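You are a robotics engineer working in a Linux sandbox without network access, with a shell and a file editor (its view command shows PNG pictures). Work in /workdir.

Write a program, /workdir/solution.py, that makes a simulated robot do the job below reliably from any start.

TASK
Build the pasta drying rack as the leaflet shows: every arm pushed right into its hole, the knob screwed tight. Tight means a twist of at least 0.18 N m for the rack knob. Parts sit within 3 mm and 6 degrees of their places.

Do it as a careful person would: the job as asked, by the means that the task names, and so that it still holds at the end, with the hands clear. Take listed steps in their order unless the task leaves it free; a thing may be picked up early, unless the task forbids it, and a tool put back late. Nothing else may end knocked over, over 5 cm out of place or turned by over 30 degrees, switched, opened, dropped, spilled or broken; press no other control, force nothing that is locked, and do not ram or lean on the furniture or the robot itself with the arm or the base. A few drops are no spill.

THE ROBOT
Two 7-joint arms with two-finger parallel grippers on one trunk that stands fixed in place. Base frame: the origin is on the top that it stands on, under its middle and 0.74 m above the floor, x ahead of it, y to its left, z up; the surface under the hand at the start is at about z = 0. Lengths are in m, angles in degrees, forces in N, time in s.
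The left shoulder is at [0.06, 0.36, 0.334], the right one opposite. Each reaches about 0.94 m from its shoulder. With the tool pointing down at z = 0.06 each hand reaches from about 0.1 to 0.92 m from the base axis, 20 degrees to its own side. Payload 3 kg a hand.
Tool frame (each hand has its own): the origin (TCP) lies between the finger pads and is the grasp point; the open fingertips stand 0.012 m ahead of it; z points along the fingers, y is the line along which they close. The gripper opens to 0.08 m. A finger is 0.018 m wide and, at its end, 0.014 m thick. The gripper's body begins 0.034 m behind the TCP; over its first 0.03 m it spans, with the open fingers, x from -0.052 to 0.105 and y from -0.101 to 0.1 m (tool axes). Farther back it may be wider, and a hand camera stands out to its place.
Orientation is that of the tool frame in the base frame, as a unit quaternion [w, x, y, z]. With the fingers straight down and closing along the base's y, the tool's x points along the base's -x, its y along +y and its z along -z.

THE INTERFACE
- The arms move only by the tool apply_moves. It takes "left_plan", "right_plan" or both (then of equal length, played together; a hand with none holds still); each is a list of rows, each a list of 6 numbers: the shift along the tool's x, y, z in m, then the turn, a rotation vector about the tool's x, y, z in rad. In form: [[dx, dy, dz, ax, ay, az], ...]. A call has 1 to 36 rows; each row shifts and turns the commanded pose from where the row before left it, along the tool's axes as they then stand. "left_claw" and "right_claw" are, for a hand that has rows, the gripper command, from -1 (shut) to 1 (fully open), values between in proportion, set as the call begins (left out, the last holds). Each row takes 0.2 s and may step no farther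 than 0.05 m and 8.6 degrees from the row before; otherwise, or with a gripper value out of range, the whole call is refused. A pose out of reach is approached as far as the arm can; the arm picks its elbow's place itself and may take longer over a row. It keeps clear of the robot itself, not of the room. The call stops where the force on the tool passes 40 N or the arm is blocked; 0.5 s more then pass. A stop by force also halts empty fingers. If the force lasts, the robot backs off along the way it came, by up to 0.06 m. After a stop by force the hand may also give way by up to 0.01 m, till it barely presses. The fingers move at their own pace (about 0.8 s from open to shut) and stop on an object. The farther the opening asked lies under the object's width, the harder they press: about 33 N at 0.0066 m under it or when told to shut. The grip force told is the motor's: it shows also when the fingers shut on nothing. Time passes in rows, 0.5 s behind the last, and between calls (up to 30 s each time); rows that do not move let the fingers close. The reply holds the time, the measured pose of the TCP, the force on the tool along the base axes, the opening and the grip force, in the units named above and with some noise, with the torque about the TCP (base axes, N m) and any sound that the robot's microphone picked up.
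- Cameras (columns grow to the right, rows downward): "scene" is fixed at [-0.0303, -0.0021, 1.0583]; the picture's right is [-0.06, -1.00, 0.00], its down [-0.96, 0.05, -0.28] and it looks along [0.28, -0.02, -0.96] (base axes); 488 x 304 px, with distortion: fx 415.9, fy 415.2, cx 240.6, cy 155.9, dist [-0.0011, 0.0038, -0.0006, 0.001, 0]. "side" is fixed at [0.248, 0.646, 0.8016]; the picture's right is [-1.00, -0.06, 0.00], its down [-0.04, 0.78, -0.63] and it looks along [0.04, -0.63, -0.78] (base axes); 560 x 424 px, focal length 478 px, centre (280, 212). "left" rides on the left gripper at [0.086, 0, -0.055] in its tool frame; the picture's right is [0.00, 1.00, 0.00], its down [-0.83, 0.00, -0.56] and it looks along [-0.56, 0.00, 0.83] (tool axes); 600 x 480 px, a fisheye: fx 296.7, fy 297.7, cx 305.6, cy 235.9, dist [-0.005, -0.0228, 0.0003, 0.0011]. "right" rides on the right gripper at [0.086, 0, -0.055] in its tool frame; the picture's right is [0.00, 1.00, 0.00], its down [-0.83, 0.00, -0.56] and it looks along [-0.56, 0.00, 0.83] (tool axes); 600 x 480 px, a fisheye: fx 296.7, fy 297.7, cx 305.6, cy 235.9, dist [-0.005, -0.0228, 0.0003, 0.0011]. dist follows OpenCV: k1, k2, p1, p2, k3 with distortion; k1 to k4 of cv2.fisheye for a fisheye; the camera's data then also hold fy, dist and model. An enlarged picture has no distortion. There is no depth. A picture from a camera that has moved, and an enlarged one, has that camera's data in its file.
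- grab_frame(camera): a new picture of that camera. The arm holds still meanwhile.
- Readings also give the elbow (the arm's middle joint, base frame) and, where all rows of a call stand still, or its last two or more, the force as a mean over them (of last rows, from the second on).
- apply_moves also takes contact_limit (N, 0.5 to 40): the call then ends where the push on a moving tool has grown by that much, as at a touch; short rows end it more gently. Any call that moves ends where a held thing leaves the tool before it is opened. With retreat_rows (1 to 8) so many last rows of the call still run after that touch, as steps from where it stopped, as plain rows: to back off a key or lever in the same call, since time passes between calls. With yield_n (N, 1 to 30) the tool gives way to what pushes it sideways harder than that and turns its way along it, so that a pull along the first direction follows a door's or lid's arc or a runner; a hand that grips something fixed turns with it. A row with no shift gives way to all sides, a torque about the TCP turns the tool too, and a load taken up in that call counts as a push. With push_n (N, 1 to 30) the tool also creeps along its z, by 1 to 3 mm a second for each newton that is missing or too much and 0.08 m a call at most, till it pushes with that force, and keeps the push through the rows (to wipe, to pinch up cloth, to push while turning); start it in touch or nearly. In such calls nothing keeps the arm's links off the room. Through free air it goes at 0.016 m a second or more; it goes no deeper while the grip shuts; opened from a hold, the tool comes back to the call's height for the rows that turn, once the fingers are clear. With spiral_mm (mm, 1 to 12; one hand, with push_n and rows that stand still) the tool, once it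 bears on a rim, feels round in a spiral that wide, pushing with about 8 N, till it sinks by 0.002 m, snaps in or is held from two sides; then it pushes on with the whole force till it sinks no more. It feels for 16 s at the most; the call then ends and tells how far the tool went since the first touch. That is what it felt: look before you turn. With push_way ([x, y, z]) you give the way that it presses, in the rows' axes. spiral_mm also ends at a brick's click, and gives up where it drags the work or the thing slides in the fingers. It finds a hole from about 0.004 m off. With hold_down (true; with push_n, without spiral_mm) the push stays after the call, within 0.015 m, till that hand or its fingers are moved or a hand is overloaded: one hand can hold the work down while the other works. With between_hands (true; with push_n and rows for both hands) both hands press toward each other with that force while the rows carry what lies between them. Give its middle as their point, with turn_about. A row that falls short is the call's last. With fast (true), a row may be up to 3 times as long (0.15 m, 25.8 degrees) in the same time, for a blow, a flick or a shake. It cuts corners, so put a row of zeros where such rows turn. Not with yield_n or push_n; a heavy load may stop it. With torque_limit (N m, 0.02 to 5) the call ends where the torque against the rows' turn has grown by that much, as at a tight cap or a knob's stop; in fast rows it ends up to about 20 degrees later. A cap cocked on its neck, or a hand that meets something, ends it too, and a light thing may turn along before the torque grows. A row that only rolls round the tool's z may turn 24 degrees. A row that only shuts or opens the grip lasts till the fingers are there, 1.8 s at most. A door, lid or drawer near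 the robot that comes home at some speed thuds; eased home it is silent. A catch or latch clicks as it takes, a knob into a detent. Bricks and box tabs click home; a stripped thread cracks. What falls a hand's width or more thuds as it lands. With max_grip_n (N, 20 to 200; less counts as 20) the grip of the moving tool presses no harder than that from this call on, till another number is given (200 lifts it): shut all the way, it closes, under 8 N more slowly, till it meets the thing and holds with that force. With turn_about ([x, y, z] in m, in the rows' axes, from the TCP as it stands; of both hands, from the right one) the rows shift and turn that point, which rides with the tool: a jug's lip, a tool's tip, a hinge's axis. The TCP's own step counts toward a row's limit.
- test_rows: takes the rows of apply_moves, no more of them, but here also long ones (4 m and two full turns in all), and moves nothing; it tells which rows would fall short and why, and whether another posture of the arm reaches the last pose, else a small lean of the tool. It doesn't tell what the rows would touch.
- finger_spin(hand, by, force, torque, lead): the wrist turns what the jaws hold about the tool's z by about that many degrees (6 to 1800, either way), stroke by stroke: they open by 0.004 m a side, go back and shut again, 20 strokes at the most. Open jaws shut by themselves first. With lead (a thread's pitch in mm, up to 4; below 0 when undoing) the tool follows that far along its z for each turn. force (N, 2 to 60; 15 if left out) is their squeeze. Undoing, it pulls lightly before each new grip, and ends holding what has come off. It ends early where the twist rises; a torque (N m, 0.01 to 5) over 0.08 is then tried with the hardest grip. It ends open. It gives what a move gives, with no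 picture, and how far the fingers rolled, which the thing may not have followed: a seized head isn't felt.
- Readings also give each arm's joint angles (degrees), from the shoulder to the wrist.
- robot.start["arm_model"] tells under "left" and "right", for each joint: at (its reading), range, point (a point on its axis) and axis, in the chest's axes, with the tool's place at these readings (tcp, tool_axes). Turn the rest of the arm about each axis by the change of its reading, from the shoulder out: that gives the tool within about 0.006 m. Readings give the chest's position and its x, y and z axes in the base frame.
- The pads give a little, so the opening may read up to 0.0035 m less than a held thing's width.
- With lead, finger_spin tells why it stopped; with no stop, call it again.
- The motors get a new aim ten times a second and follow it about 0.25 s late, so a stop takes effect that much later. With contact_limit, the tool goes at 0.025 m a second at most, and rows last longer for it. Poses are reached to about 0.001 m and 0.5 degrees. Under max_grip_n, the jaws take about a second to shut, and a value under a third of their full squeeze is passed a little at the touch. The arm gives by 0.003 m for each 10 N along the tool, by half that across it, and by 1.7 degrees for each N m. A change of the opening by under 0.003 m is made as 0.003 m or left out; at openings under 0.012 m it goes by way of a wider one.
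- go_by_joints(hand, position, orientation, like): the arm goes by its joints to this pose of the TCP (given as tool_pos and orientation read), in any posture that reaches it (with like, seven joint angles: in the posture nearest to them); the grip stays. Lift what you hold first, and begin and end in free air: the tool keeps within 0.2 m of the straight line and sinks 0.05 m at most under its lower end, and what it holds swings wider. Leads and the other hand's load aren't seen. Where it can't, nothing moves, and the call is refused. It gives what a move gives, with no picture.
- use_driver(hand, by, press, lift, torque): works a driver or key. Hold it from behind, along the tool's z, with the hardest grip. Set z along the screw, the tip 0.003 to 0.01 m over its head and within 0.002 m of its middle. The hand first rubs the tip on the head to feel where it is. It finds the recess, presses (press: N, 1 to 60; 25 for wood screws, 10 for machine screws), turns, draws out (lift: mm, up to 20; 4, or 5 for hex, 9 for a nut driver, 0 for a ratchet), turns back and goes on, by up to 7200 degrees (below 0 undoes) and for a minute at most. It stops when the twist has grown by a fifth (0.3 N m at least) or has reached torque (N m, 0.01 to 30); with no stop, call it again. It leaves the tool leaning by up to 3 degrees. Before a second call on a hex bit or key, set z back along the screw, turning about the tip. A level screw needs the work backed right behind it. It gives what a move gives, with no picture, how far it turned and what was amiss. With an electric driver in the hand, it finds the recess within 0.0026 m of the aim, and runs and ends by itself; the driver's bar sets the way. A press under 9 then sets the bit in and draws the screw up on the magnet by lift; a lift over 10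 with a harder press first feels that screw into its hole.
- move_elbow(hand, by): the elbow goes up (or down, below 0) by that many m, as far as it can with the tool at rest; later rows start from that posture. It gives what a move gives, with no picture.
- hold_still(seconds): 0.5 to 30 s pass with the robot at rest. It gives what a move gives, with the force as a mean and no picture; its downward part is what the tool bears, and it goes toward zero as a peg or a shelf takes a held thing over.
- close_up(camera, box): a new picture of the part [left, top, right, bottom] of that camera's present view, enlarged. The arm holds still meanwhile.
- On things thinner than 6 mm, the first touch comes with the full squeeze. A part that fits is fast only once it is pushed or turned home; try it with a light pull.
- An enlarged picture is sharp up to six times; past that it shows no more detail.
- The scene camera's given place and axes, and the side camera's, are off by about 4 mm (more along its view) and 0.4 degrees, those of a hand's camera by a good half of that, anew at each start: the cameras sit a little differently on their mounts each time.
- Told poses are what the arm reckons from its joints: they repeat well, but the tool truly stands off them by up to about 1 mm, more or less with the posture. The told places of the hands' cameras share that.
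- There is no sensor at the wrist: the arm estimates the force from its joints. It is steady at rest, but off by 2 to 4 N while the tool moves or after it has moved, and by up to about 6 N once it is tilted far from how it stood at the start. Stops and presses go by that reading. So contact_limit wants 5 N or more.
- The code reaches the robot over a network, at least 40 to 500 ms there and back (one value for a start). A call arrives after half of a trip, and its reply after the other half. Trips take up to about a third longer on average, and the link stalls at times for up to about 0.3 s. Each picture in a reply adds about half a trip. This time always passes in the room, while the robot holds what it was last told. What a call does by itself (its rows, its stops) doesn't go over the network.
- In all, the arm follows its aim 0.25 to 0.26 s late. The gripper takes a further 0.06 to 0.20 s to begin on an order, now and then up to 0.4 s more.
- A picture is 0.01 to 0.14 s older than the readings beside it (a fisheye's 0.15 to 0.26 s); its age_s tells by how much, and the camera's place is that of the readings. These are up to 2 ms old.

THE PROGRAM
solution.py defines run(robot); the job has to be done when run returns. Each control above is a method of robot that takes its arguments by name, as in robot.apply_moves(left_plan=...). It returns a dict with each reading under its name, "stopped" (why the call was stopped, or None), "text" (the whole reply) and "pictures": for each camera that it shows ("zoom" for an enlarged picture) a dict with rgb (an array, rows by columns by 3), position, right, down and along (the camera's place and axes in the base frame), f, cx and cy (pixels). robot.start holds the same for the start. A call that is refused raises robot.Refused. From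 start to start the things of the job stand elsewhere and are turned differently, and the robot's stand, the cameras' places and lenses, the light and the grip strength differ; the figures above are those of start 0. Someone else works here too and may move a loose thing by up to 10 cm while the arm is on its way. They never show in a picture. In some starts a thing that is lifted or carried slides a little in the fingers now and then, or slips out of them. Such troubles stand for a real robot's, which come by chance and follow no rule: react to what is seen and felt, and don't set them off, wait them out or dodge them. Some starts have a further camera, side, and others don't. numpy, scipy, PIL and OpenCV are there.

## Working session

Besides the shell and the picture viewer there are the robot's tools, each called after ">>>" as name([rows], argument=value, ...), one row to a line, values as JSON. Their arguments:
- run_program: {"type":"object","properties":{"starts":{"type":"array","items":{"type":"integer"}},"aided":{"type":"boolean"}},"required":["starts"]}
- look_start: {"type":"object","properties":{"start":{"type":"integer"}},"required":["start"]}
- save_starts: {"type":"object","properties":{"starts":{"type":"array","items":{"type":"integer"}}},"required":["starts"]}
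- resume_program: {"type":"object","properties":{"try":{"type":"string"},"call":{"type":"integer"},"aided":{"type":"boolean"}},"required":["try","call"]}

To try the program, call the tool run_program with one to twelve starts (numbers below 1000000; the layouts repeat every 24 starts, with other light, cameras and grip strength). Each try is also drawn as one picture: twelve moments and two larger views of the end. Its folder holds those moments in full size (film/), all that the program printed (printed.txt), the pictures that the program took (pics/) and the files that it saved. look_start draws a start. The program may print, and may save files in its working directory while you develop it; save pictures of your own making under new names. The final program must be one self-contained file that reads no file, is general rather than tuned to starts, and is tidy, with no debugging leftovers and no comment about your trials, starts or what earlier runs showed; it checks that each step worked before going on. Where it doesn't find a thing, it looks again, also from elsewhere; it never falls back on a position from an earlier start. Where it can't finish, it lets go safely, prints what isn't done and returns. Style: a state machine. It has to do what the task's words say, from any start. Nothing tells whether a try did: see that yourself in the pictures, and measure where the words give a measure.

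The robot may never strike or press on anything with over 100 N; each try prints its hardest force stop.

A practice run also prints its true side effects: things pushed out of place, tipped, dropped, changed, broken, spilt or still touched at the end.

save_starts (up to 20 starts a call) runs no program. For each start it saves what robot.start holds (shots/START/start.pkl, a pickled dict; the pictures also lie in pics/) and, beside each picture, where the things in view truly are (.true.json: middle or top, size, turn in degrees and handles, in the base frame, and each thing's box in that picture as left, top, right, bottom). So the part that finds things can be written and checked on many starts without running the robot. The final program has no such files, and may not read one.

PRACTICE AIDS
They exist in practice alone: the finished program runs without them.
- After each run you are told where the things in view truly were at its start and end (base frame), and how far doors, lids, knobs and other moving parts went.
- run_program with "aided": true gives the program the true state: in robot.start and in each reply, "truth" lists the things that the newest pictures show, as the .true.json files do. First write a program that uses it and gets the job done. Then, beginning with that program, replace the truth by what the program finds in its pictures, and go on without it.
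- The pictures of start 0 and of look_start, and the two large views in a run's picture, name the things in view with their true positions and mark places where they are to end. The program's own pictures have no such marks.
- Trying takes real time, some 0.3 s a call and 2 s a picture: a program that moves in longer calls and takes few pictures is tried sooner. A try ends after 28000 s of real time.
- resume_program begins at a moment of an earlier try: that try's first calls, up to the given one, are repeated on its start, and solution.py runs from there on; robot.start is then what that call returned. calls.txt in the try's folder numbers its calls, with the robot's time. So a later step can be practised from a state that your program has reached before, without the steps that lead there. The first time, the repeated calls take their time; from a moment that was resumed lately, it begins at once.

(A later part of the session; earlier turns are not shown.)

```bash
cd /workdir && cat src/48_find.py src/44_fit.py
```

```text
# ---------------------------------------------------------------- finding things


def level_grid(low, high, pitch, height):
    """Points in a level plane; rows run along y and columns along x."""
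    x, y = np.meshgrid(np.arange(low[0], high[0], pitch), np.arange(low[1], high[1], pitch))
    return np.dstack([x, y, np.full_like(x, height)])


def warmth(rgb):
    """How far a colour is from blue toward red, whatever its brightness; wood is warm."""
    return np.log((rgb[..., 0] + 4.0) / (rgb[..., 2] + 4.0))


def greenness(rgb):
    return np.log((rgb[..., 1] + 4.0) / (rgb[..., 0] + 4.0))


def colours_at(picture, points):
    return sample(picture.rgb, np.clip(picture.project(points), 0, picture.size - 1)[None])[0]


def find_leaflet(pictures):
    """The pose of the leaflet's middle, its z up the slope, where a pale sheet of its size best stands out."""
    slope, rng = axes(np.cos(LEAFLET_LEAN) * heading(0) + np.sin(LEAFLET_LEAN) * UP, heading(0)), np.random.default_rng(0)
    sides = np.repeat([(0, 1, 0), (0, -1, 0), (0, 0, 1), (0, 0, -1)], 10, 0)
    border = (sides + np.tile(np.linspace(-0.9, 0.9, 10), 4)[:, None] * sides[:, [0, 2, 1]]) * LEAFLET_SIZE / 2
    middle = slope[:, 2] * LEAFLET_SIZE[2] / 2
    pale = [np.log(smooth(picture.rgb.min(2).astype(np.float32), 1) + 4) for picture in pictures]
    feet = level_grid((0.35, -0.5), (0.7, 0.5), 0.012, 0.0).reshape(-1, 3)  # x, y and turn
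    for margin in (0.02, 0.015, 0.01, 0.007, 0.005):
        turns, contrast = rot(feet[:, 2:] * UP).transpose(0, 2, 1), 0
        inner, outer = ((middle + (border + e * sides) @ slope.T) @ turns + feet[:, None] * (1, 1, 0) for e in (-margin, margin))
        for picture, image in zip(pictures, pale):
            step = sample(image, picture.project(inner)) - sample(image, picture.project(outer))
            contrast += (np.clip(step, -0.4, 0.4) * picture.frames(outer)).mean(1)
        likeliest = feet[np.argsort(-contrast)[:100]]
        feet = np.repeat(likeliest, 20, 0) + margin * rng.normal(size=(2000, 3)) * (0.5, 0.5, 2)
    return Pose(flat(likeliest[0]), rot(likeliest[0, 2] * UP)) * Pose(middle, slope)


def table_edge(pictures, outward, distances, sideways, hiding):
    """How far in this direction the warm tabletop ends."""
    grid = distances[:, None, None] * outward + sideways[:, None] * np.cross(UP, outward)
    steps, count = 0, 10
    for picture in pictures:
        seen = picture.shows(grid.reshape(-1, 3), hiding).reshape(grid.shape[:2])
        tone = warmth(sample(smooth(picture.rgb.astype(np.float32), 1), picture.project(grid)))
        steps += (np.clip(tone[:-4] - tone[4:], -0.15, 0.15) * (seen[:-4] & seen[4:])).sum(1)
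        count += (seen[:-4] & seen[4:]).sum(1)
    return float(distances[2 + np.argmax(np.convolve(steps / count, (1, 2, 3, 2, 1), "same"))])


class Room:
    """The tabletop's extent, and the walls and the leaflet that stand where it ends."""

    def __init__(self, pictures):
        self.leaflet = find_leaflet(pictures)
        easel = Obstacles(boxes=[(self.leaflet * Pose((0.1, 0, 0)), LEAFLET_SIZE / 2 + (0.102, 0.005, 0.003))])
        outward, across = np.arange(0.4, 1.1, 0.005), np.arange(-0.5, 0.5, 0.01)
        self.front = table_edge(pictures, heading(0), outward[30:], across, easel)
        along = np.arange(0.2, self.front, 0.01)
        self.left = table_edge(pictures[:1], heading(np.pi / 2), outward, -along, easel)
        self.right = -table_edge(pictures[1:], heading(-np.pi / 2), outward, along, easel)
        self.solids = Obstacles(planes=[(UP, 0.0), (-heading(0), -self.front), (heading(np.pi / 2), self.right)])
        self.solids += self._overhang(0.25, 0.72) + self._overhang(0.12, 0.58) + easel + POLE

    def _overhang(self, depth, height):
        """Space by the front wall that is kept free for a shelf."""
        return Obstacles(boxes=[(Pose((self.front, 0, height + 0.5)), np.array([depth, 2, 0.5]))])

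    def holds(self, points):
        """Which of the points lie over the open table."""
        return self.solids.distance(points * (1, 1, 0) + 0.02 * UP) > 0.005


class Overhead:
    """A picture redrawn as the table would look from straight above, in which shapes are sought by their outlines."""

    HEIGHT = 0.022

    def __init__(self, picture, room, pitch=0.001):
        self.picture, self.pitch = picture, pitch
        coarse = level_grid((-0.15, -1.0), (0.8, 0.8), 0.01, self.HEIGHT).reshape(-1, 3)
        coarse = coarse[room.holds(coarse) & (unit(picture.frame.p - coarse)[:, 2] > 0.6)]
        coarse = coarse[picture.shows(coarse)]
        self.empty = len(coarse) < 10
        if self.empty:
            return
        low = coarse.min(0)[:2] - 0.02
        self.grid = level_grid(low, coarse.max(0)[:2] + 0.02, pitch, self.HEIGHT)
        marks = np.zeros(self.grid.shape[:2], np.uint8)
        marks[tuple(np.round((coarse[:, :2] - low) / pitch).astype(int).T[::-1])] = 1
        self.seen = (cv2.dilate(marks, np.ones((int(0.011 / pitch) + 1,) * 2)) > 0) & picture.frames(self.grid)
        self.rgb = sample(smooth(picture.rgb.astype(np.float32), 0.6), picture.project(self.grid))
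        field = Edges(self.rgb, 0.9).field(1.5) * self.seen[..., None]
        self.field = field / np.maximum(np.linalg.norm(field, axis=2, keepdims=True), 1)

    def guesses(self, shape, rests, count, least=0.25):
        """The likeliest poses of a shape that lies in one of these ways."""
        if self.empty:
            return []
        scores, heights = [], []
        for rest in rests:
            points, tangents = shape.outline(rest.inverse()(5 * UP + 0.01))
            points, tangents = rest(points), tangents @ rest.R.T
            low = points[:, 2] < rest.p[2] + 0.03
            points, normals = points[low], doubled(unit(np.cross(tangents[low], UP)[:, :2]))
            cells = np.round(points[:, 1::-1] / self.pitch).astype(int)
            half = np.abs(cells).max(0)
            kernel = np.zeros((*(2 * half + 1), 2), np.float32)
            np.add.at(kernel, tuple((cells + half).T), normals / len(points))
            scores.append(sum(cv2.filter2D(self.field[..., k], -1, kernel[..., k], borderType=cv2.BORDER_CONSTANT)
                              for k in range(2)))
            heights.append(points[:, 2].mean())
        which, best = np.argmax(scores, 0), np.max(scores, 0) * self.seen
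        peak = (best >= cv2.dilate(best, np.ones((17, 17)))) & (best > least)
        eye, out = self.picture.frame.p, []
        for row, column in np.argwhere(peak)[np.argsort(-best[peak])][:count]:
            k = which[row, column]
            place = eye + (self.grid[row, column] - eye) * (eye[2] - heights[k]) / (eye[2] - self.HEIGHT)
            out.append((best[row, column], rests[k].shifted(flat(place))))
        return out


def leaning(height, tilt, count, period=2 * np.pi):
    """Poses at this height whose axes lean by the tilt, all round."""
    return [Pose(height * UP, rot(tilt * heading(angle))) for angle in np.arange(count) * period / count]


# How the parts usually lie: kind, resting poses, doubt along the part's own axes, and guesses to try in a picture.
USUAL_RESTS = [
    (WHITE, leaning(0.017, 0, 1), (0.004, 0.004, 0.005, 0.12, 0.12, 0), 4),
    (SPACER, leaning(0.015, 0, 1) + leaning(0.017, 0.45, 8), (0.004, 0.004, 0.005, 0.15, 0.15, 0), 4),
    (KNOB, leaning(0.021, 0, 1), (0.004, 0.004, 0.005, 0.05, 0.05, 0), 3),
    (ARM, [Pose(0.02 * UP, axes(heading(angle), UP)) for angle in np.arange(45) * np.pi / 45],
     (0.007, 0.005, 0.007, 0.03, 0.02, 0), 12),
]
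# How they may lie after a fall.
ODD_RESTS = [
    (WHITE, leaning(0.017, np.pi, 1), (0.004, 0.004, 0.005, 0.15, 0.15, 0), 3),
    (WHITE, leaning(0.022, 0.4, 8), (0.004, 0.004, 0.006, 0.15, 0.15, 0), 3),
    (WHITE, leaning(0.031, np.pi / 2, 24), (0.005, 0.005, 0.005, 0.1, 0.1, 0), 40),
    (SPACER, leaning(0.018, np.pi / 2, 12, np.pi), (0.005, 0.005, 0.005, 0.15, 0.15, 0), 30),
    (KNOB, leaning(0.021, np.pi, 1), (0.004, 0.004, 0.005, 0.1, 0.1, 0), 3),
    (KNOB, leaning(0.019, np.pi / 2, 24), (0.005, 0.005, 0.005, 0.15, 0.15, 0), 30),
    (ARM, [Pose(0.011 * UP, pose.R) for pose in USUAL_RESTS[-1][1]], (0.009, 0.007, 0.009, 0.04, 0.1, 0), 12),
]


def kind_by_colour(picture, kind, pose):
    """Tells the hubs apart by their rims, which have no glare, and the other parts from what is not of wood."""
    if kind in HUBS:
        rim = ring(kind.radius - 0.002, (kind.half - 0.0015) * pose.z[2], 32)[0]
        shade = np.median(greenness(colours_at(picture, pose(rim))))
        return GREEN if shade > 0.08 else RED if shade < -0.65 else WHITE
    inside = np.vstack([ring(0.65 * kind.radius, z, 8)[0] for z in np.linspace(-0.85, 0.85, 9) * kind.half])
    return kind if np.percentile(warmth(colours_at(picture, pose(inside))), 20) > 0.45 else None


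def find_parts(picture, room, rests, seen=0.92):
    """The parts of which the picture shows at least that share; the same one may be found more than once."""
    overhead, parts = Overhead(picture, room), []
    for kind, poses, spread, count in rests:
        for score, guess in overhead.guesses(kind.rough, poses, count):
            fit = Fit([picture], kind.rough, guess, spread, guess.R).search(480)
            if fit.quality > 0.58 and fit.seen > seen and (kind is not ARM or fit.ends > 0.25):
                if found := kind_by_colour(picture, kind, fit.pose):
                    parts.append(Part(found, fit.pose, fit.quality + score / 2))
    return parts


def find_fallen(picture, bench, kind):
    """What may be a part of this kind lying anyhow, away from the known parts; the likeliest first."""
    rests, parts = [rest for rest in USUAL_RESTS + ODD_RESTS if rest[0].rough is kind.rough], []
    for part in sorted(find_parts(picture, bench.room, rests, 0.7), key=lambda part: -part.quality):
        if part.kind is kind and not any(part.overlaps(other) for other in bench.parts + parts):
            parts.append(part)
    return parts
# ---------------------------------------------------------------- fitting shapes to pictures


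class Trace:
    """A shape's outline in one picture, and how it moves with small shifts and turns along the given axes."""

    def __init__(self, picture, shape, pose, along, others):
        points, tangents = shape.outline(pose.inverse()(picture.frame.p))
        points, tangents = pose(points), tangents @ pose.R.T
        self.total = len(points)
        seen = picture.shows(points, others)
        points, tangents = points[seen], tangents[seen]
        self.picture, self.points, self.pixels = picture, points, picture.project(points)
        slope = np.stack([picture.project(points + step) - self.pixels for step in 1e-5 * np.eye(3)], -1) / 1e-5
        self.normals = unit(np.einsum("nij,nj->ni", slope, tangents)[:, ::-1] * (1, -1) + 1e-12)
        lever = np.stack([np.cross(axis, points - pose.p) for axis in along.T], -1)
        self.motion = np.concatenate([slope @ along, slope @ lever], 2)
        self.across = np.einsum("ni,nik->nk", self.normals, self.motion)


class Fit:
    """Finds the pose of a shape near a guess; spread is the guess's doubt in shift and turn along the axes."""

    def __init__(self, pictures, shape, guess, spread, along=None, others=None):
        self.pictures, self.shape, self.others = pictures, shape, others
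        self.guess = self.pose = guess
        self.spread = np.maximum(spread, 1e-6)
        self.along = np.eye(3) if along is None else along
        self.quality = self.ends = self.seen = 0.0
        self.covariance = np.diag(self.spread ** 2)

    def _traces(self):
        traces = [Trace(picture, self.shape, self.pose, self.along, self.others) for picture in self.pictures]
        return [trace for trace in traces if len(trace.points) >= 8]

    def offset(self):
        return np.concatenate([(self.pose.p - self.guess.p) @ self.along, rotvec(self.pose.R @ self.guess.R.T) @ self.along])

    def _step(self, step):
        self.pose = self.pose.turned(self.along @ step[3:]).shifted(self.along @ step[:3])

    def search(self, count=1500):
        """A population of poses climbs onto the edges, first blurred and then ever sharper."""
        rng = np.random.default_rng(0)
        for doubt in (1.0, 0.3):
            traces = self._traces()
            if not traces:
                break
            motion = np.vstack([trace.across for trace in traces])
            stiffness = motion.T @ motion / len(motion)
            reach = doubt * np.sqrt(np.trace(stiffness * np.outer(self.spread, self.spread)))
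            offset, steps = self.offset(), rng.normal(size=(count, 6)) * self.spread * doubt
            steps[0] = 0
            for blur in [b for b in (8, 8, 5, 5, 3) if b < reach / 3] + [3, 2, 2, 1.3]:
                score = np.hstack([self._support(trace, steps, blur) for trace in traces]).mean(1)
                score -= 0.004 * (((steps + offset) / self.spread) ** 2).sum(1)
                best = steps[np.argsort(-score)[:count // 12]]
                jitter = np.linalg.cholesky(np.linalg.inv(4 * stiffness / blur ** 2 + np.diag(4 / self.spread ** 2)))
                steps = np.vstack([best, np.repeat(best, 11, 0) + rng.normal(size=(11 * len(best), 6)) @ jitter.T])
            self._step(best[0])
        return self.refine()

    @staticmethod
    def _support(trace, steps, blur):
        some = slice(None, None, len(trace.points) // 120 + 1)
        pixels = trace.pixels[some] + (steps @ trace.motion[some].reshape(-1, 6).T).reshape(len(steps), -1, 2)
        return trace.picture.edges.support(pixels, trace.normals[some], blur)

    def refine(self):
        """Draws the outline onto the nearest edges; quality is the share of it that then lies on one."""
        for reach in (4, 3, 2, 2):
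            traces = self._traces()
            if not traces:
                self.quality = self.ends = self.seen = 0.0
                break
            found = [trace.picture.edges.nearest(trace.pixels, trace.normals, reach) for trace in traces]
            miss, clear = np.hstack(found)
            motion, step = np.vstack([trace.across for trace in traces]), np.zeros(6)
            for _ in range(4):
                weight = clear / (1 + ((miss - motion @ step) / (0.4 * reach)) ** 2) ** 2 / 2
                matrix = motion.T @ (motion * weight[:, None]) + np.diag(self.spread ** -2.0)
                step = np.linalg.solve(matrix, motion.T @ (weight * miss) - self.offset() / self.spread ** 2)
            self._step(step)
            hits = clear / (1 + ((miss - motion @ step) / 1.5) ** 4)
            height = (np.vstack([trace.points for trace in traces]) - self.pose.p) @ self.pose.z
            self.quality = float(hits.mean())
            self.ends = min(np.mean(hits[end]) if end.any() else 0.0
                            for end in (height < self.shape.bottom + 0.002, height > self.shape.top - 0.002))
            self.seen = max(len(trace.points) / trace.total for trace in traces)
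            self.covariance = np.linalg.inv(matrix)
        return self

    def rate(self, blur=1.3):
        """How well the outline lies on edges just as it stands."""
        traces = self._traces()
        return float(np.hstack([self._support(t, np.zeros((1, 6)), blur) for t in traces]).mean()) if traces else 0.0


def best_spin(fits, shape):
    """The bearing of a shape with four like sides that suits best where these fits have found its round form."""
    def rate(angle):
        return sum(Fit(fit.pictures, shape, spun(fit.pose, angle), np.zeros(6), others=fit.others).rate(2) for fit in fits)

    return max(np.radians(np.arange(0, 90, 2.5)), key=rate)


def spun(pose, angle):
    """The pose turned about its own axis, so that its x has this bearing."""
    return Pose(pose.p, axes(pose.z, heading(angle)))


def square_bearing(fits, shape):
    """How a shape with four like sides is turned, from fits of its round form in several views."""
    rough, doubt = best_spin(fits, shape), (0.0003, 0.0003, 0.0003, 0.001, 0.001, 0.05)
    fits = [Fit(fit.pictures, shape, spun(fit.pose, rough), doubt, others=fit.others).refine() for fit in fits]
    return rough + np.average([fit.offset()[5] for fit in fits], weights=[1 / fit.covariance[5, 5] for fit in fits])


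def mount_error(fits):
    """The error of a hand camera's mount, from free fits of the stand, which truly stands upright on the table."""
    rows = [np.eye(6, 8) / np.array([0.0015, 0.0015, 0.005, 0.004, 0.004, 0.004])[:, None]]
    misses = [np.zeros(6)]
    for fit in fits:
        camera = fit.pictures[0].frame
        lever = np.cross(camera.R.T, fit.pose.p - camera.p).T
        effect = np.block([[camera.R, lever], [np.zeros((3, 3)), camera.R]])[:5]
        arm_error = effect @ np.diag([0.0003 ** 2] * 3 + [0.0008 ** 2] * 3) @ effect.T
        weight = np.linalg.inv(np.linalg.cholesky(fit.covariance[:5, :5] + arm_error))
        rows.append(weight @ np.hstack([effect, -np.eye(5, 2)]))
        misses.append(-weight @ np.concatenate([fit.pose.p - flat(fits[0].pose.p), np.cross(UP, fit.pose.z)[:2]]))
    error = np.linalg.lstsq(np.vstack(rows), np.concatenate(misses), rcond=None)[0]
    return Pose(error[:3], rot(error[3:6]))
```

```bash
cd /workdir && cp solution.py /tmp/before_wrap.py && rm -rf /tmp/src_045 && cp -r src /tmp/src_045 && awk 'length > 120 {print FILENAME":"FNR":"$0}' src/*.py
```

```text
src/30_space.py:28:            best = np.minimum(best, _outside(np.column_stack([np.hypot(*local.T[:2]) - radius, abs(local[:, 2]) - half])))
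src/44_fit.py:37:        return np.concatenate([(self.pose.p - self.guess.p) @ self.along, rotvec(self.pose.R @ self.guess.R.T) @ self.along])
src/44_fit.py:102:        return sum(Fit(fit.pictures, shape, spun(fit.pose, angle), np.zeros(6), others=fit.others).rate(2) for fit in fits)
src/46_kit.py:109:        lacking = [f"{count} x {name} not fitted" for name, count in Counter(kind.name for kind in self.needs()).items()]
src/48_find.py:25:    slope, rng = axes(np.cos(LEAFLET_LEAN) * heading(0) + np.sin(LEAFLET_LEAN) * UP, heading(0)), np.random.default_rng(0)
src/48_find.py:33:        inner, outer = ((middle + (border + e * sides) @ slope.T) @ turns + feet[:, None] * (1, 1, 0) for e in (-margin, margin))
src/50_body.py:75:        self.reading = self.robot.apply_moves(**{hand + "_plan": [[0.0] * 6], hand + "_claw": opening / 0.04 - 1}, **options)
src/50_body.py:79:        self.reading = self.robot.finger_spin(hand=hand, by=degrees, force=20, torque=KNOB_TORQUE, lead=1000 * STUD_PITCH)
src/50_body.py:91:            return Picture(self.robot.grab_frame(camera=name)["pictures"][name], self.correction[name], self.solids(name))
src/52_plan.py:64:            clear = np.minimum(gaps[batch], space.clearance(paths[:, ::3].reshape(-1, 7)).reshape(len(batch), -1).min(1))
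src/52_plan.py:65:            score = ease(clear) - cost[batch] - arm.strain(paths).max(1) - 0.03 * np.linalg.norm(paths[:, -1] - posture, axis=1)
src/52_plan.py:98:            for lean in leans for short in shortfalls if not short or lean < -0.5 for spin in np.arange(24) * np.pi / 12]
src/52_plan.py:102:    """Ways to take a part that is on its side or its head, by its flanks or its ends; best so that it can be stood up."""
src/52_plan.py:104:    for facing, lean in product(bearing(part.pose.z) + np.arange(24) * np.pi / 12, np.radians([30, 20, 0, -20, -35, -50, -60])):
src/52_plan.py:137:    """Ways to take the stand by the bare top of its post; they lead to the site and back, so that all of that is in reach."""
src/52_plan.py:147:    """The fewest quarter turns off its foot at which a held part can be put down, and by what angle it then misses that."""
src/52_plan.py:148:    tilts = [Part(held.kind, pointing_down(np.zeros(3), 0, lean) * held.pose).tilt for lean in np.radians(np.arange(-50, 31, 10))]
src/52_plan.py:223:                abs(wrap(facing - facings[0])) / 2 + 5 * np.linalg.norm(shift)) for facing in facings for shift in shifts]
src/60_worker.py:28:        centres, radii = self.body.arms[other].spheres(PARKED if parked else self.body.joints(other), finger_spheres(0.08))
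src/65_gauge.py:27:        """The part as an enlarged picture shows it, with its ends told apart, if it fits that picture at least so well."""
src/65_gauge.py:44:            fits.append(Fit([picture], kind.rough, part.pose, (slide, 0.0006, slide, 0.01, swivel, 0.01), tool.R).search())
src/65_gauge.py:61:            fit = Fit([picture], ROUND_STAND, guess, (0.006, 0.006, 0.004, 0.003, 0.003, 0), others=built.solids(True)).search()
src/65_gauge.py:87:            fits = [Fit(fit.pictures, RED.rough, seat, (0.001, 0.001, 0.001, 0.02, 0.02, 0), others=self.hiding(level)).search()
src/70_choose.py:47:        """How easy the hardest of the holes would be to fill with the stand at this pose; below the floor, any will do."""
src/70_choose.py:58:        """A pose near by for the stand, if there is too little room round it where it is, or a part is trapped under it."""
src/70_choose.py:64:        clear = np.minimum(bench.clutter().distance(paths + BASE_HEIGHT * UP) - BASE_RADIUS, fixed.distance(paths + 0.2 * UP) - span)
src/70_choose.py:83:            take = self.worker.plan(hand, round_grasps(part, LEANS[:1 if part.kind is KNOB else 3]), self.bench.solids(rack, part))
src/70_choose.py:101:        """The errand that moves a part that has fallen over or could hardly be taken when its turn comes, if there is one."""
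src/70_choose.py:106:            later = -np.inf if part.tilt > UPRIGHT else 1 if part.handy else worth(self.stacking(part, rack.before(level)))
src/70_choose.py:157:        """The errand that puts one of these arms, rather an early one, into a hole that leaves the spared ones in reach."""
src/70_choose.py:159:        blocks = {hole: {part for part in spared if self.access(part, Rack(rack.pose, rack.height, rack.filled | {hole})) < -0.3}
src/70_choose.py:164:                hole = max(holes, key=lambda hole: min(worth(puts[hand, hole]), 0.4) - worth(puts[other_hand(hand), hole]) / 3)
src/90_job.py:73:        """Looks at the stand from three sides with each hand, to correct its camera and to see how the post is turned."""
src/90_job.py:99:            spot = spots.pop(np.argmin([np.linalg.norm(other - clue) + np.linalg.norm(other - spot) / 2 for other in spots]))
```

```bash
cd /workdir && cat src/20_arm.py; sed -n 1,55p src/30_space.py; cat src/40_camera.py
```

```text
# ---------------------------------------------------------------- arm model


def _hand_spheres():
    """Spheres (x, y, z, radius) round the gripper's body, its camera and the last link, in the tool frame."""
    out = [(0, y, z, 0.028) for y in np.linspace(-0.077, 0.077, 7) for z in (-0.058, -0.085)]
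    out += [(0, side * y, z, r) for side in (-1, 1) for y, z, r in ((0.085, -0.11, 0.022), (0.065, -0.13, 0.028))]
    out += [(-0.035, 0, z, 0.024) for z in (-0.054, -0.07)]
    out += [(0.09, 0, -0.064, 0.022), (0.062, 0, -0.076, 0.012), (0.04, 0, -0.085, 0.012)]
    out += [(0, 0, z, 0.047) for z in (-0.125, -0.155)]
    return np.array(out)


def finger_spheres(opening):
    w = opening / 2
    return np.array([(x, s * (w + y), z, r) for s in (-1, 1) for x in (-0.003, 0.003)
                     for y, z, r in ((0.007, 0.004, 0.008), (0.012, -0.008, 0.008), (0.019, -0.023, 0.01))])


class ArmModel:
    """Forward and inverse kinematics of one arm, and spheres that cover its links."""

    def __init__(self, data, chest):
        self.at = np.radians(data["at"])
        self.low, self.high = np.radians(data["range"]).T
        self.low[5] = 0.05  # the wrist never bends the other way
        self.points = chest(data["point"])
        self.axes = unit(np.array(data["axis"]) @ chest.R.T)
        tool = chest.R @ np.array(data["tool_axes"]).T
        self.tool = Pose(chest(data["tcp"]), axes(tool[:, 2], tool[:, 0]))
        self.shoulder = self.points[1]
        self.cross = np.array([np.cross(np.eye(3), a) for a in self.axes])
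        self.easy = np.radians([0, -20, 0, 135, 0, 60, 0])
        self._cover_links()

    def _cover_links(self):
        shoulder, upper, elbow, wrist = self.points[1:5]
        a2, a4 = self.axes[[1, 3]]
        a6 = -np.sign(shoulder[1]) * self.axes[5]
        fore = self.axes[4] * np.sign(self.axes[4] @ (wrist - elbow))
        foot = flat(shoulder)
        links = [
            [(foot + (-x, 0, 0.03), r) for x, r in ((0.0, 0.078), (0.06, 0.1))] + [(foot + 0.08 * UP, 0.07)]
            + [(foot + z * UP, 0.065) for z in (0.12, 0.16, 0.2, 0.25)],
            [(shoulder + s * a2, 0.066) for s in (-0.066, 0, 0.066)],
            [(shoulder + t * (upper - shoulder), 0.064) for t in (0.25, 0.45)],
            [(shoulder + t * (upper - shoulder), 0.064) for t in (0.62, 0.8)]
            + [(elbow + s * a4, 0.064) for s in (-0.05, 0.05)],
            [(wrist - t * fore, 0.064) for t in (0.32, 0.26)],
            [(wrist - 0.2 * fore, 0.06), (wrist - 0.18 * fore + 0.05 * a6, 0.05), (wrist + 0.072 * a6, 0.058)]
            + [(wrist - t * fore + 0.085 * a6, 0.04) for t in (0.06, 0.115)],
            [(wrist, 0.058)] + [(self.tool((0, 0, z)), 0.054) for z in (-0.2, -0.25)],
        ]
        self.link = np.array([i for i, spheres in enumerate(links) for _ in spheres])
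        self.centres = np.array([c for spheres in links for c, _ in spheres])
        self.radii = np.array([r for spheres in links for _, r in spheres])
        self.hand = _hand_spheres()
        self.foot = Obstacles(rods=[(c, c, r) for c, r in links[0] + [(shoulder, 0.07)]])

    def frames(self, q):
        """Turn and shift of each link (the foot first) from the model's own posture, for rows of joint angles."""
        q = np.atleast_2d(q) - self.at
        R = np.empty((len(q), 8, 3, 3))
        t = np.zeros((len(q), 8, 3))
        R[:, 0] = np.eye(3)
        for i, K in enumerate(self.cross):
            turn = np.eye(3) + np.sin(q[:, i, None, None]) * K + (1 - np.cos(q[:, i, None, None])) * (K @ K)
            R[:, i + 1] = R[:, i] @ turn
            t[:, i + 1] = t[:, i] + (R[:, i] - R[:, i + 1]) @ self.points[i]
        return R, t

    def forward(self, q):
        R, t = self.frames(q)
        return Pose(t[0, 7] + R[0, 7] @ self.tool.p, R[0, 7] @ self.tool.R)

    def spheres(self, q, extra):
        """Centres and radii of the links' spheres, the hand's, and the extra ones given in the tool frame."""
        R, t = self.frames(q)
        riding = np.vstack([self.hand, extra])
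        links = np.einsum("nkij,kj->nki", R[:, self.link], self.centres) + t[:, self.link]
        hand = self.tool(riding[:, :3]) @ R[:, 7].transpose(0, 2, 1) + t[:, 7, None]
        return np.concatenate([links, hand], 1), np.concatenate([self.radii, riding[:, 3]])

    def solve(self, pose, seeds, rounds=40):
        """Joint angles that reach the pose from each seed by least motion, and which of them got there."""
        q = np.atleast_2d(seeds).copy()
        low, high = self.low + 0.03, self.high - 0.03
        for _ in range(rounds):
            R, t = self.frames(q)
            tcp = t[:, 7] + R[:, 7] @ self.tool.p
            error = np.hstack([pose.p - tcp, 0.25 * rotvec(pose.R @ (R[:, 7] @ self.tool.R).transpose(0, 2, 1))])
            size = np.linalg.norm(error, axis=1)
            if size.max() < 1e-4:
                break
            spin = np.einsum("nkij,kj->nki", R[:, :7], self.axes)
            lever = tcp[:, None] - np.einsum("nkij,kj->nki", R[:, :7], self.points) - t[:, :7]
            J = np.concatenate([np.cross(spin, lever), 0.25 * spin], 2)
            error *= np.minimum(1, 0.1 / (size + 1e-9))[:, None]
            for _ in range(2):
                step = (J @ np.linalg.solve(J.transpose(0, 2, 1) @ J + 2e-4 * np.eye(6), error[..., None]))[..., 0]
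                J[((q <= low) & (step < 0)) | ((q >= high) & (step > 0))] = 0
            q = np.clip(q + step, low, high)
        return q, size < 5e-4

    def seeds(self, points, rng):
        """For each point, a random posture that is turned roughly toward it."""
        q = self.easy + rng.normal(size=(len(points), 7)) * [0.5, 0.4, 0.6, 0.2, 0.6, 0.3, 0]
        away = points - self.shoulder
        q[:, 0] += np.arctan2(away[:, 1], away[:, 0]) * self.axes[0, 2] * rng.uniform(0.3, 1, len(q))
        q[:, 6] = rng.uniform(self.low[6], self.high[6], len(q))
        return np.clip(q, self.low + 0.1, self.high - 0.1)

    def follow(self, R, points, seeds):
        """Joint paths (way, step, joint) along rows of points at fixed orientations, and which of them hold."""
        q, reached = self.solve(Pose(points[:, 0], R), seeds)
        path = [q]
        for k in range(1, points.shape[1]):
            q, there = self.solve(Pose(points[:, k], R), q, 6)
            reached &= there & (np.abs(q - path[-1]).max(1) < 0.4)
            path.append(q)
        return np.stack(path, 1), reached

    def strain(self, q):
        """How awkward each posture is: twisted links, or joints near their limits."""
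        slack = np.minimum(q - self.low, self.high - q).min(-1)
        twist = 0.06 * q[..., 2] ** 2 + 0.04 * q[..., 4] ** 2
        return twist + 1.5 * np.maximum(0.3 - slack, 0)
# ---------------------------------------------------------------- obstacles and paths


class Obstacles:
    """Solids to keep clear of: rods (capsules), upright drums, boxes and the far sides of planes."""

    def __init__(self, rods=(), drums=(), boxes=(), planes=()):
        self.rods, self.drums, self.boxes, self.planes = list(rods), list(drums), list(boxes), list(planes)

    def __add__(self, other):
        return Obstacles(self.rods + other.rods, self.drums + other.drums,
                         self.boxes + other.boxes, self.planes + other.planes)

    def distance(self, points):
        """Distance from each point to the nearest solid."""
        shape, points = points.shape[:-1], points.reshape(-1, 3)
        best = np.full(len(points), 1.0)
        if self.rods:
            start, end, radius = (np.array(column) for column in zip(*self.rods))
            span = end - start
            length2 = (span ** 2).sum(1) + 1e-12
            ahead = points @ span.T - (start * span).sum(1)
            share = np.clip(ahead / length2, 0, 1)
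            apart2 = (points ** 2).sum(1)[:, None] - 2 * points @ start.T + (start ** 2).sum(1)
            best = (np.sqrt(np.maximum(apart2 - 2 * share * ahead + share ** 2 * length2, 0)) - radius).min(1)
        for pose, radius, half in self.drums:
            local = (points - pose.p) @ pose.R
            best = np.minimum(best, _outside(np.column_stack([np.hypot(*local.T[:2]) - radius, abs(local[:, 2]) - half])))
        for pose, half in self.boxes:
            best = np.minimum(best, _outside(abs((points - pose.p) @ pose.R) - half))
        for normal, level in self.planes:
            best = np.minimum(best, points @ normal - level)
        return best.reshape(shape)

    def blocks(self, points, eye):
        """Which of the points a solid hides from the eye."""
        left = np.linalg.norm(eye - points, axis=1)
        way = (eye - points) / left[:, None]
        gone, hidden = np.full(len(points), 0.002), np.zeros(len(points), bool)
        while (open_ := ~hidden & (gone < left - 0.012)).any():
            gap = self.distance(points[open_] + way[open_] * gone[open_, None])
            hidden[open_] = gap < 0
            gone[open_] += np.maximum(gap, 0.003)
        return hidden


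def _outside(excess):
    return np.linalg.norm(np.maximum(excess, 0), axis=1) + np.minimum(excess.max(1), 0)


# The robot's camera pole: its foot, its clamp, the pole and its head.
POLE = Obstacles(drums=[(Pose(0.03 * UP), 0.052, 0.03)], boxes=[(Pose(0.085 * UP), np.array([0.08, 0.03, 0.03]))],
                 rods=[(0.1 * UP, np.array([-0.16, 0, 0.8]), 0.021), ((-0.12, 0, 0.85), (-0.12, 0, 0.85), 0.09)])


# ---------------------------------------------------------------- pictures


def smooth(image, sigma):
    return cv2.GaussianBlur(image, (0, 0), sigma)


def sample(image, pixels):
    """The image's values at these (column, row) places; zero outside it."""
    at = np.asarray(pixels, np.float32)
    return cv2.remap(image, at, None, cv2.INTER_LINEAR, borderMode=cv2.BORDER_CONSTANT)


def doubled(normal):
    """A direction as its doubled angle, in which opposite directions are the same."""
    x, y = normal[..., 0], normal[..., 1]
    return np.stack([x * x - y * y, 2 * x * y], -1)


class Edges:
    """The edges of an image, judged by contrast relative to the brightness so that shade matters little."""

    def __init__(self, rgb, sigma=1.2):
        image = smooth(rgb.astype(np.float32), sigma)
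        level = smooth(image, 4 * sigma) + 12
        self.dx = cv2.Sobel(image, -1, 1, 0, scale=sigma / 8) / level
        self.dy = cv2.Sobel(image, -1, 0, 1, scale=sigma / 8) / level
        self.faint = max(0.012, 3 * float(np.median(np.linalg.norm(self.dx[::4, ::4], axis=2))))
        self.blurred = {}

    @cached_property
    def lines(self):
        """Thin edges, as doubled directions of a length that saturates with the contrast."""
        dx, dy = self.dx, self.dy
        tensor = np.dstack([(dx * dx - dy * dy).sum(2), 2 * (dx * dy).sum(2)])
        power = np.linalg.norm(tensor, axis=2)
        angle = np.arctan2(tensor[..., 1], tensor[..., 0]) / 2
        grid = np.dstack(np.meshgrid(np.arange(power.shape[1]), np.arange(power.shape[0])))
        normal = np.dstack([np.cos(angle), np.sin(angle)])
        crest = (power >= sample(power, grid + normal)) & (power > sample(power, grid - normal))
        beside = np.minimum(sample(power, grid + 3 * normal), sample(power, grid - 3 * normal))
        sharp = np.maximum(power - beside, 0) * crest
        return (tensor / (power[..., None] + 1e-12) * (sharp / (sharp + self.faint ** 2))[..., None]).astype(np.float32)

    def field(self, blur):
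        """The thin edges spread by a blur, each with a crest of about one."""
        if blur not in self.blurred:
            self.blurred[blur] = smooth(self.lines, blur) * np.float32(2.5 * blur)
        return self.blurred[blur]

    def support(self, pixels, normals, blur):
        """For each row of outline points, how well edges of their direction lie under each."""
        return np.clip((sample(self.field(blur), pixels) * doubled(normals)).sum(-1), -0.5, 1)

    def nearest(self, pixels, normals, reach):
        """Offset along each normal to the likeliest edge within reach, and that edge's clearness."""
        steps = np.arange(-reach - 1, reach + 1.25, 0.5)
        at = pixels[:, None] + steps[:, None] * normals[:, None]
        dx, dy = sample(self.dx, at), sample(self.dy, at)
        nx, ny = normals[:, 0, None, None], normals[:, 1, None, None]
        across, along = ((dx * nx + dy * ny) ** 2).sum(2), ((dy * nx - dx * ny) ** 2).sum(2)
        power = np.maximum(across - 3 * along, 0)
        before, peak, after = across[:, :-4], across[:, 2:-2], across[:, 4:]
        crest = (peak >= across[:, 1:-3]) & (peak > across[:, 3:-1])
        clear = crest * (power / (power + self.faint ** 2))[:, 2:-2]
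        rows, best = np.arange(len(at)), np.argmax(clear / (1 + (steps[2:-2] / reach) ** 2), axis=1)
        shift = (after - before) / (2 * np.maximum(2 * peak - before - after, 1e-12))
        return steps[2:-2][best] + np.clip(shift[rows, best], -0.5, 0.5), clear[rows, best]


class Picture:
    """A picture with its camera (x right, y down, z along the view) and the solids that may block the view."""

    def __init__(self, data, correction=None, blockers=None):
        self.rgb = data["rgb"]
        self.told = Pose(data["position"], axes(np.array(data["along"]), np.array(data["right"])))
        self.frame = self.told * correction if correction else self.told
        self.focal = np.array([data["f"], data.get("fy", data["f"])])
        self.centre = np.array([data["cx"], data["cy"]]) - 0.5
        self.fisheye = data["dist"] if data.get("model") == "fisheye" else None
        self.size = np.array(self.rgb.shape[1::-1])
        self.blockers = blockers or Obstacles()

    @cached_property
    def edges(self):
        return Edges(self.rgb, 0.8 if self.fisheye is not None else 1.2)

    def project(self, points, frame=None):
        frame = frame or self.frame
        local = (points - frame.p) @ frame.R
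        if self.fisheye is None:
            return self.centre + self.focal * local[..., :2] / np.maximum(local[..., 2:], 1e-4)
        radius = np.linalg.norm(local[..., :2], axis=-1, keepdims=True) + 1e-12
        angle = np.arctan2(radius, local[..., 2:])
        bent = angle * np.polyval([*self.fisheye[::-1], 1], np.minimum(angle, 1.2) ** 2)
        return self.centre + self.focal * local[..., :2] * bent / radius

    def frames(self, points):
        """Which of the points fall inside the picture."""
        pixels = self.project(points)
        inside = ((pixels > 4) & (pixels < self.size - 5)).all(-1)
        return inside & (unit(points - self.frame.p) @ self.frame.z > 0.53)

    def shows(self, points, others=None):
        """Which of the points are inside the picture and not hidden."""
        seen = self.frames(points)
        solids = self.blockers + others if others else self.blockers
        seen[seen] = ~solids.blocks(points[seen], self.frame.p)
        return seen
```

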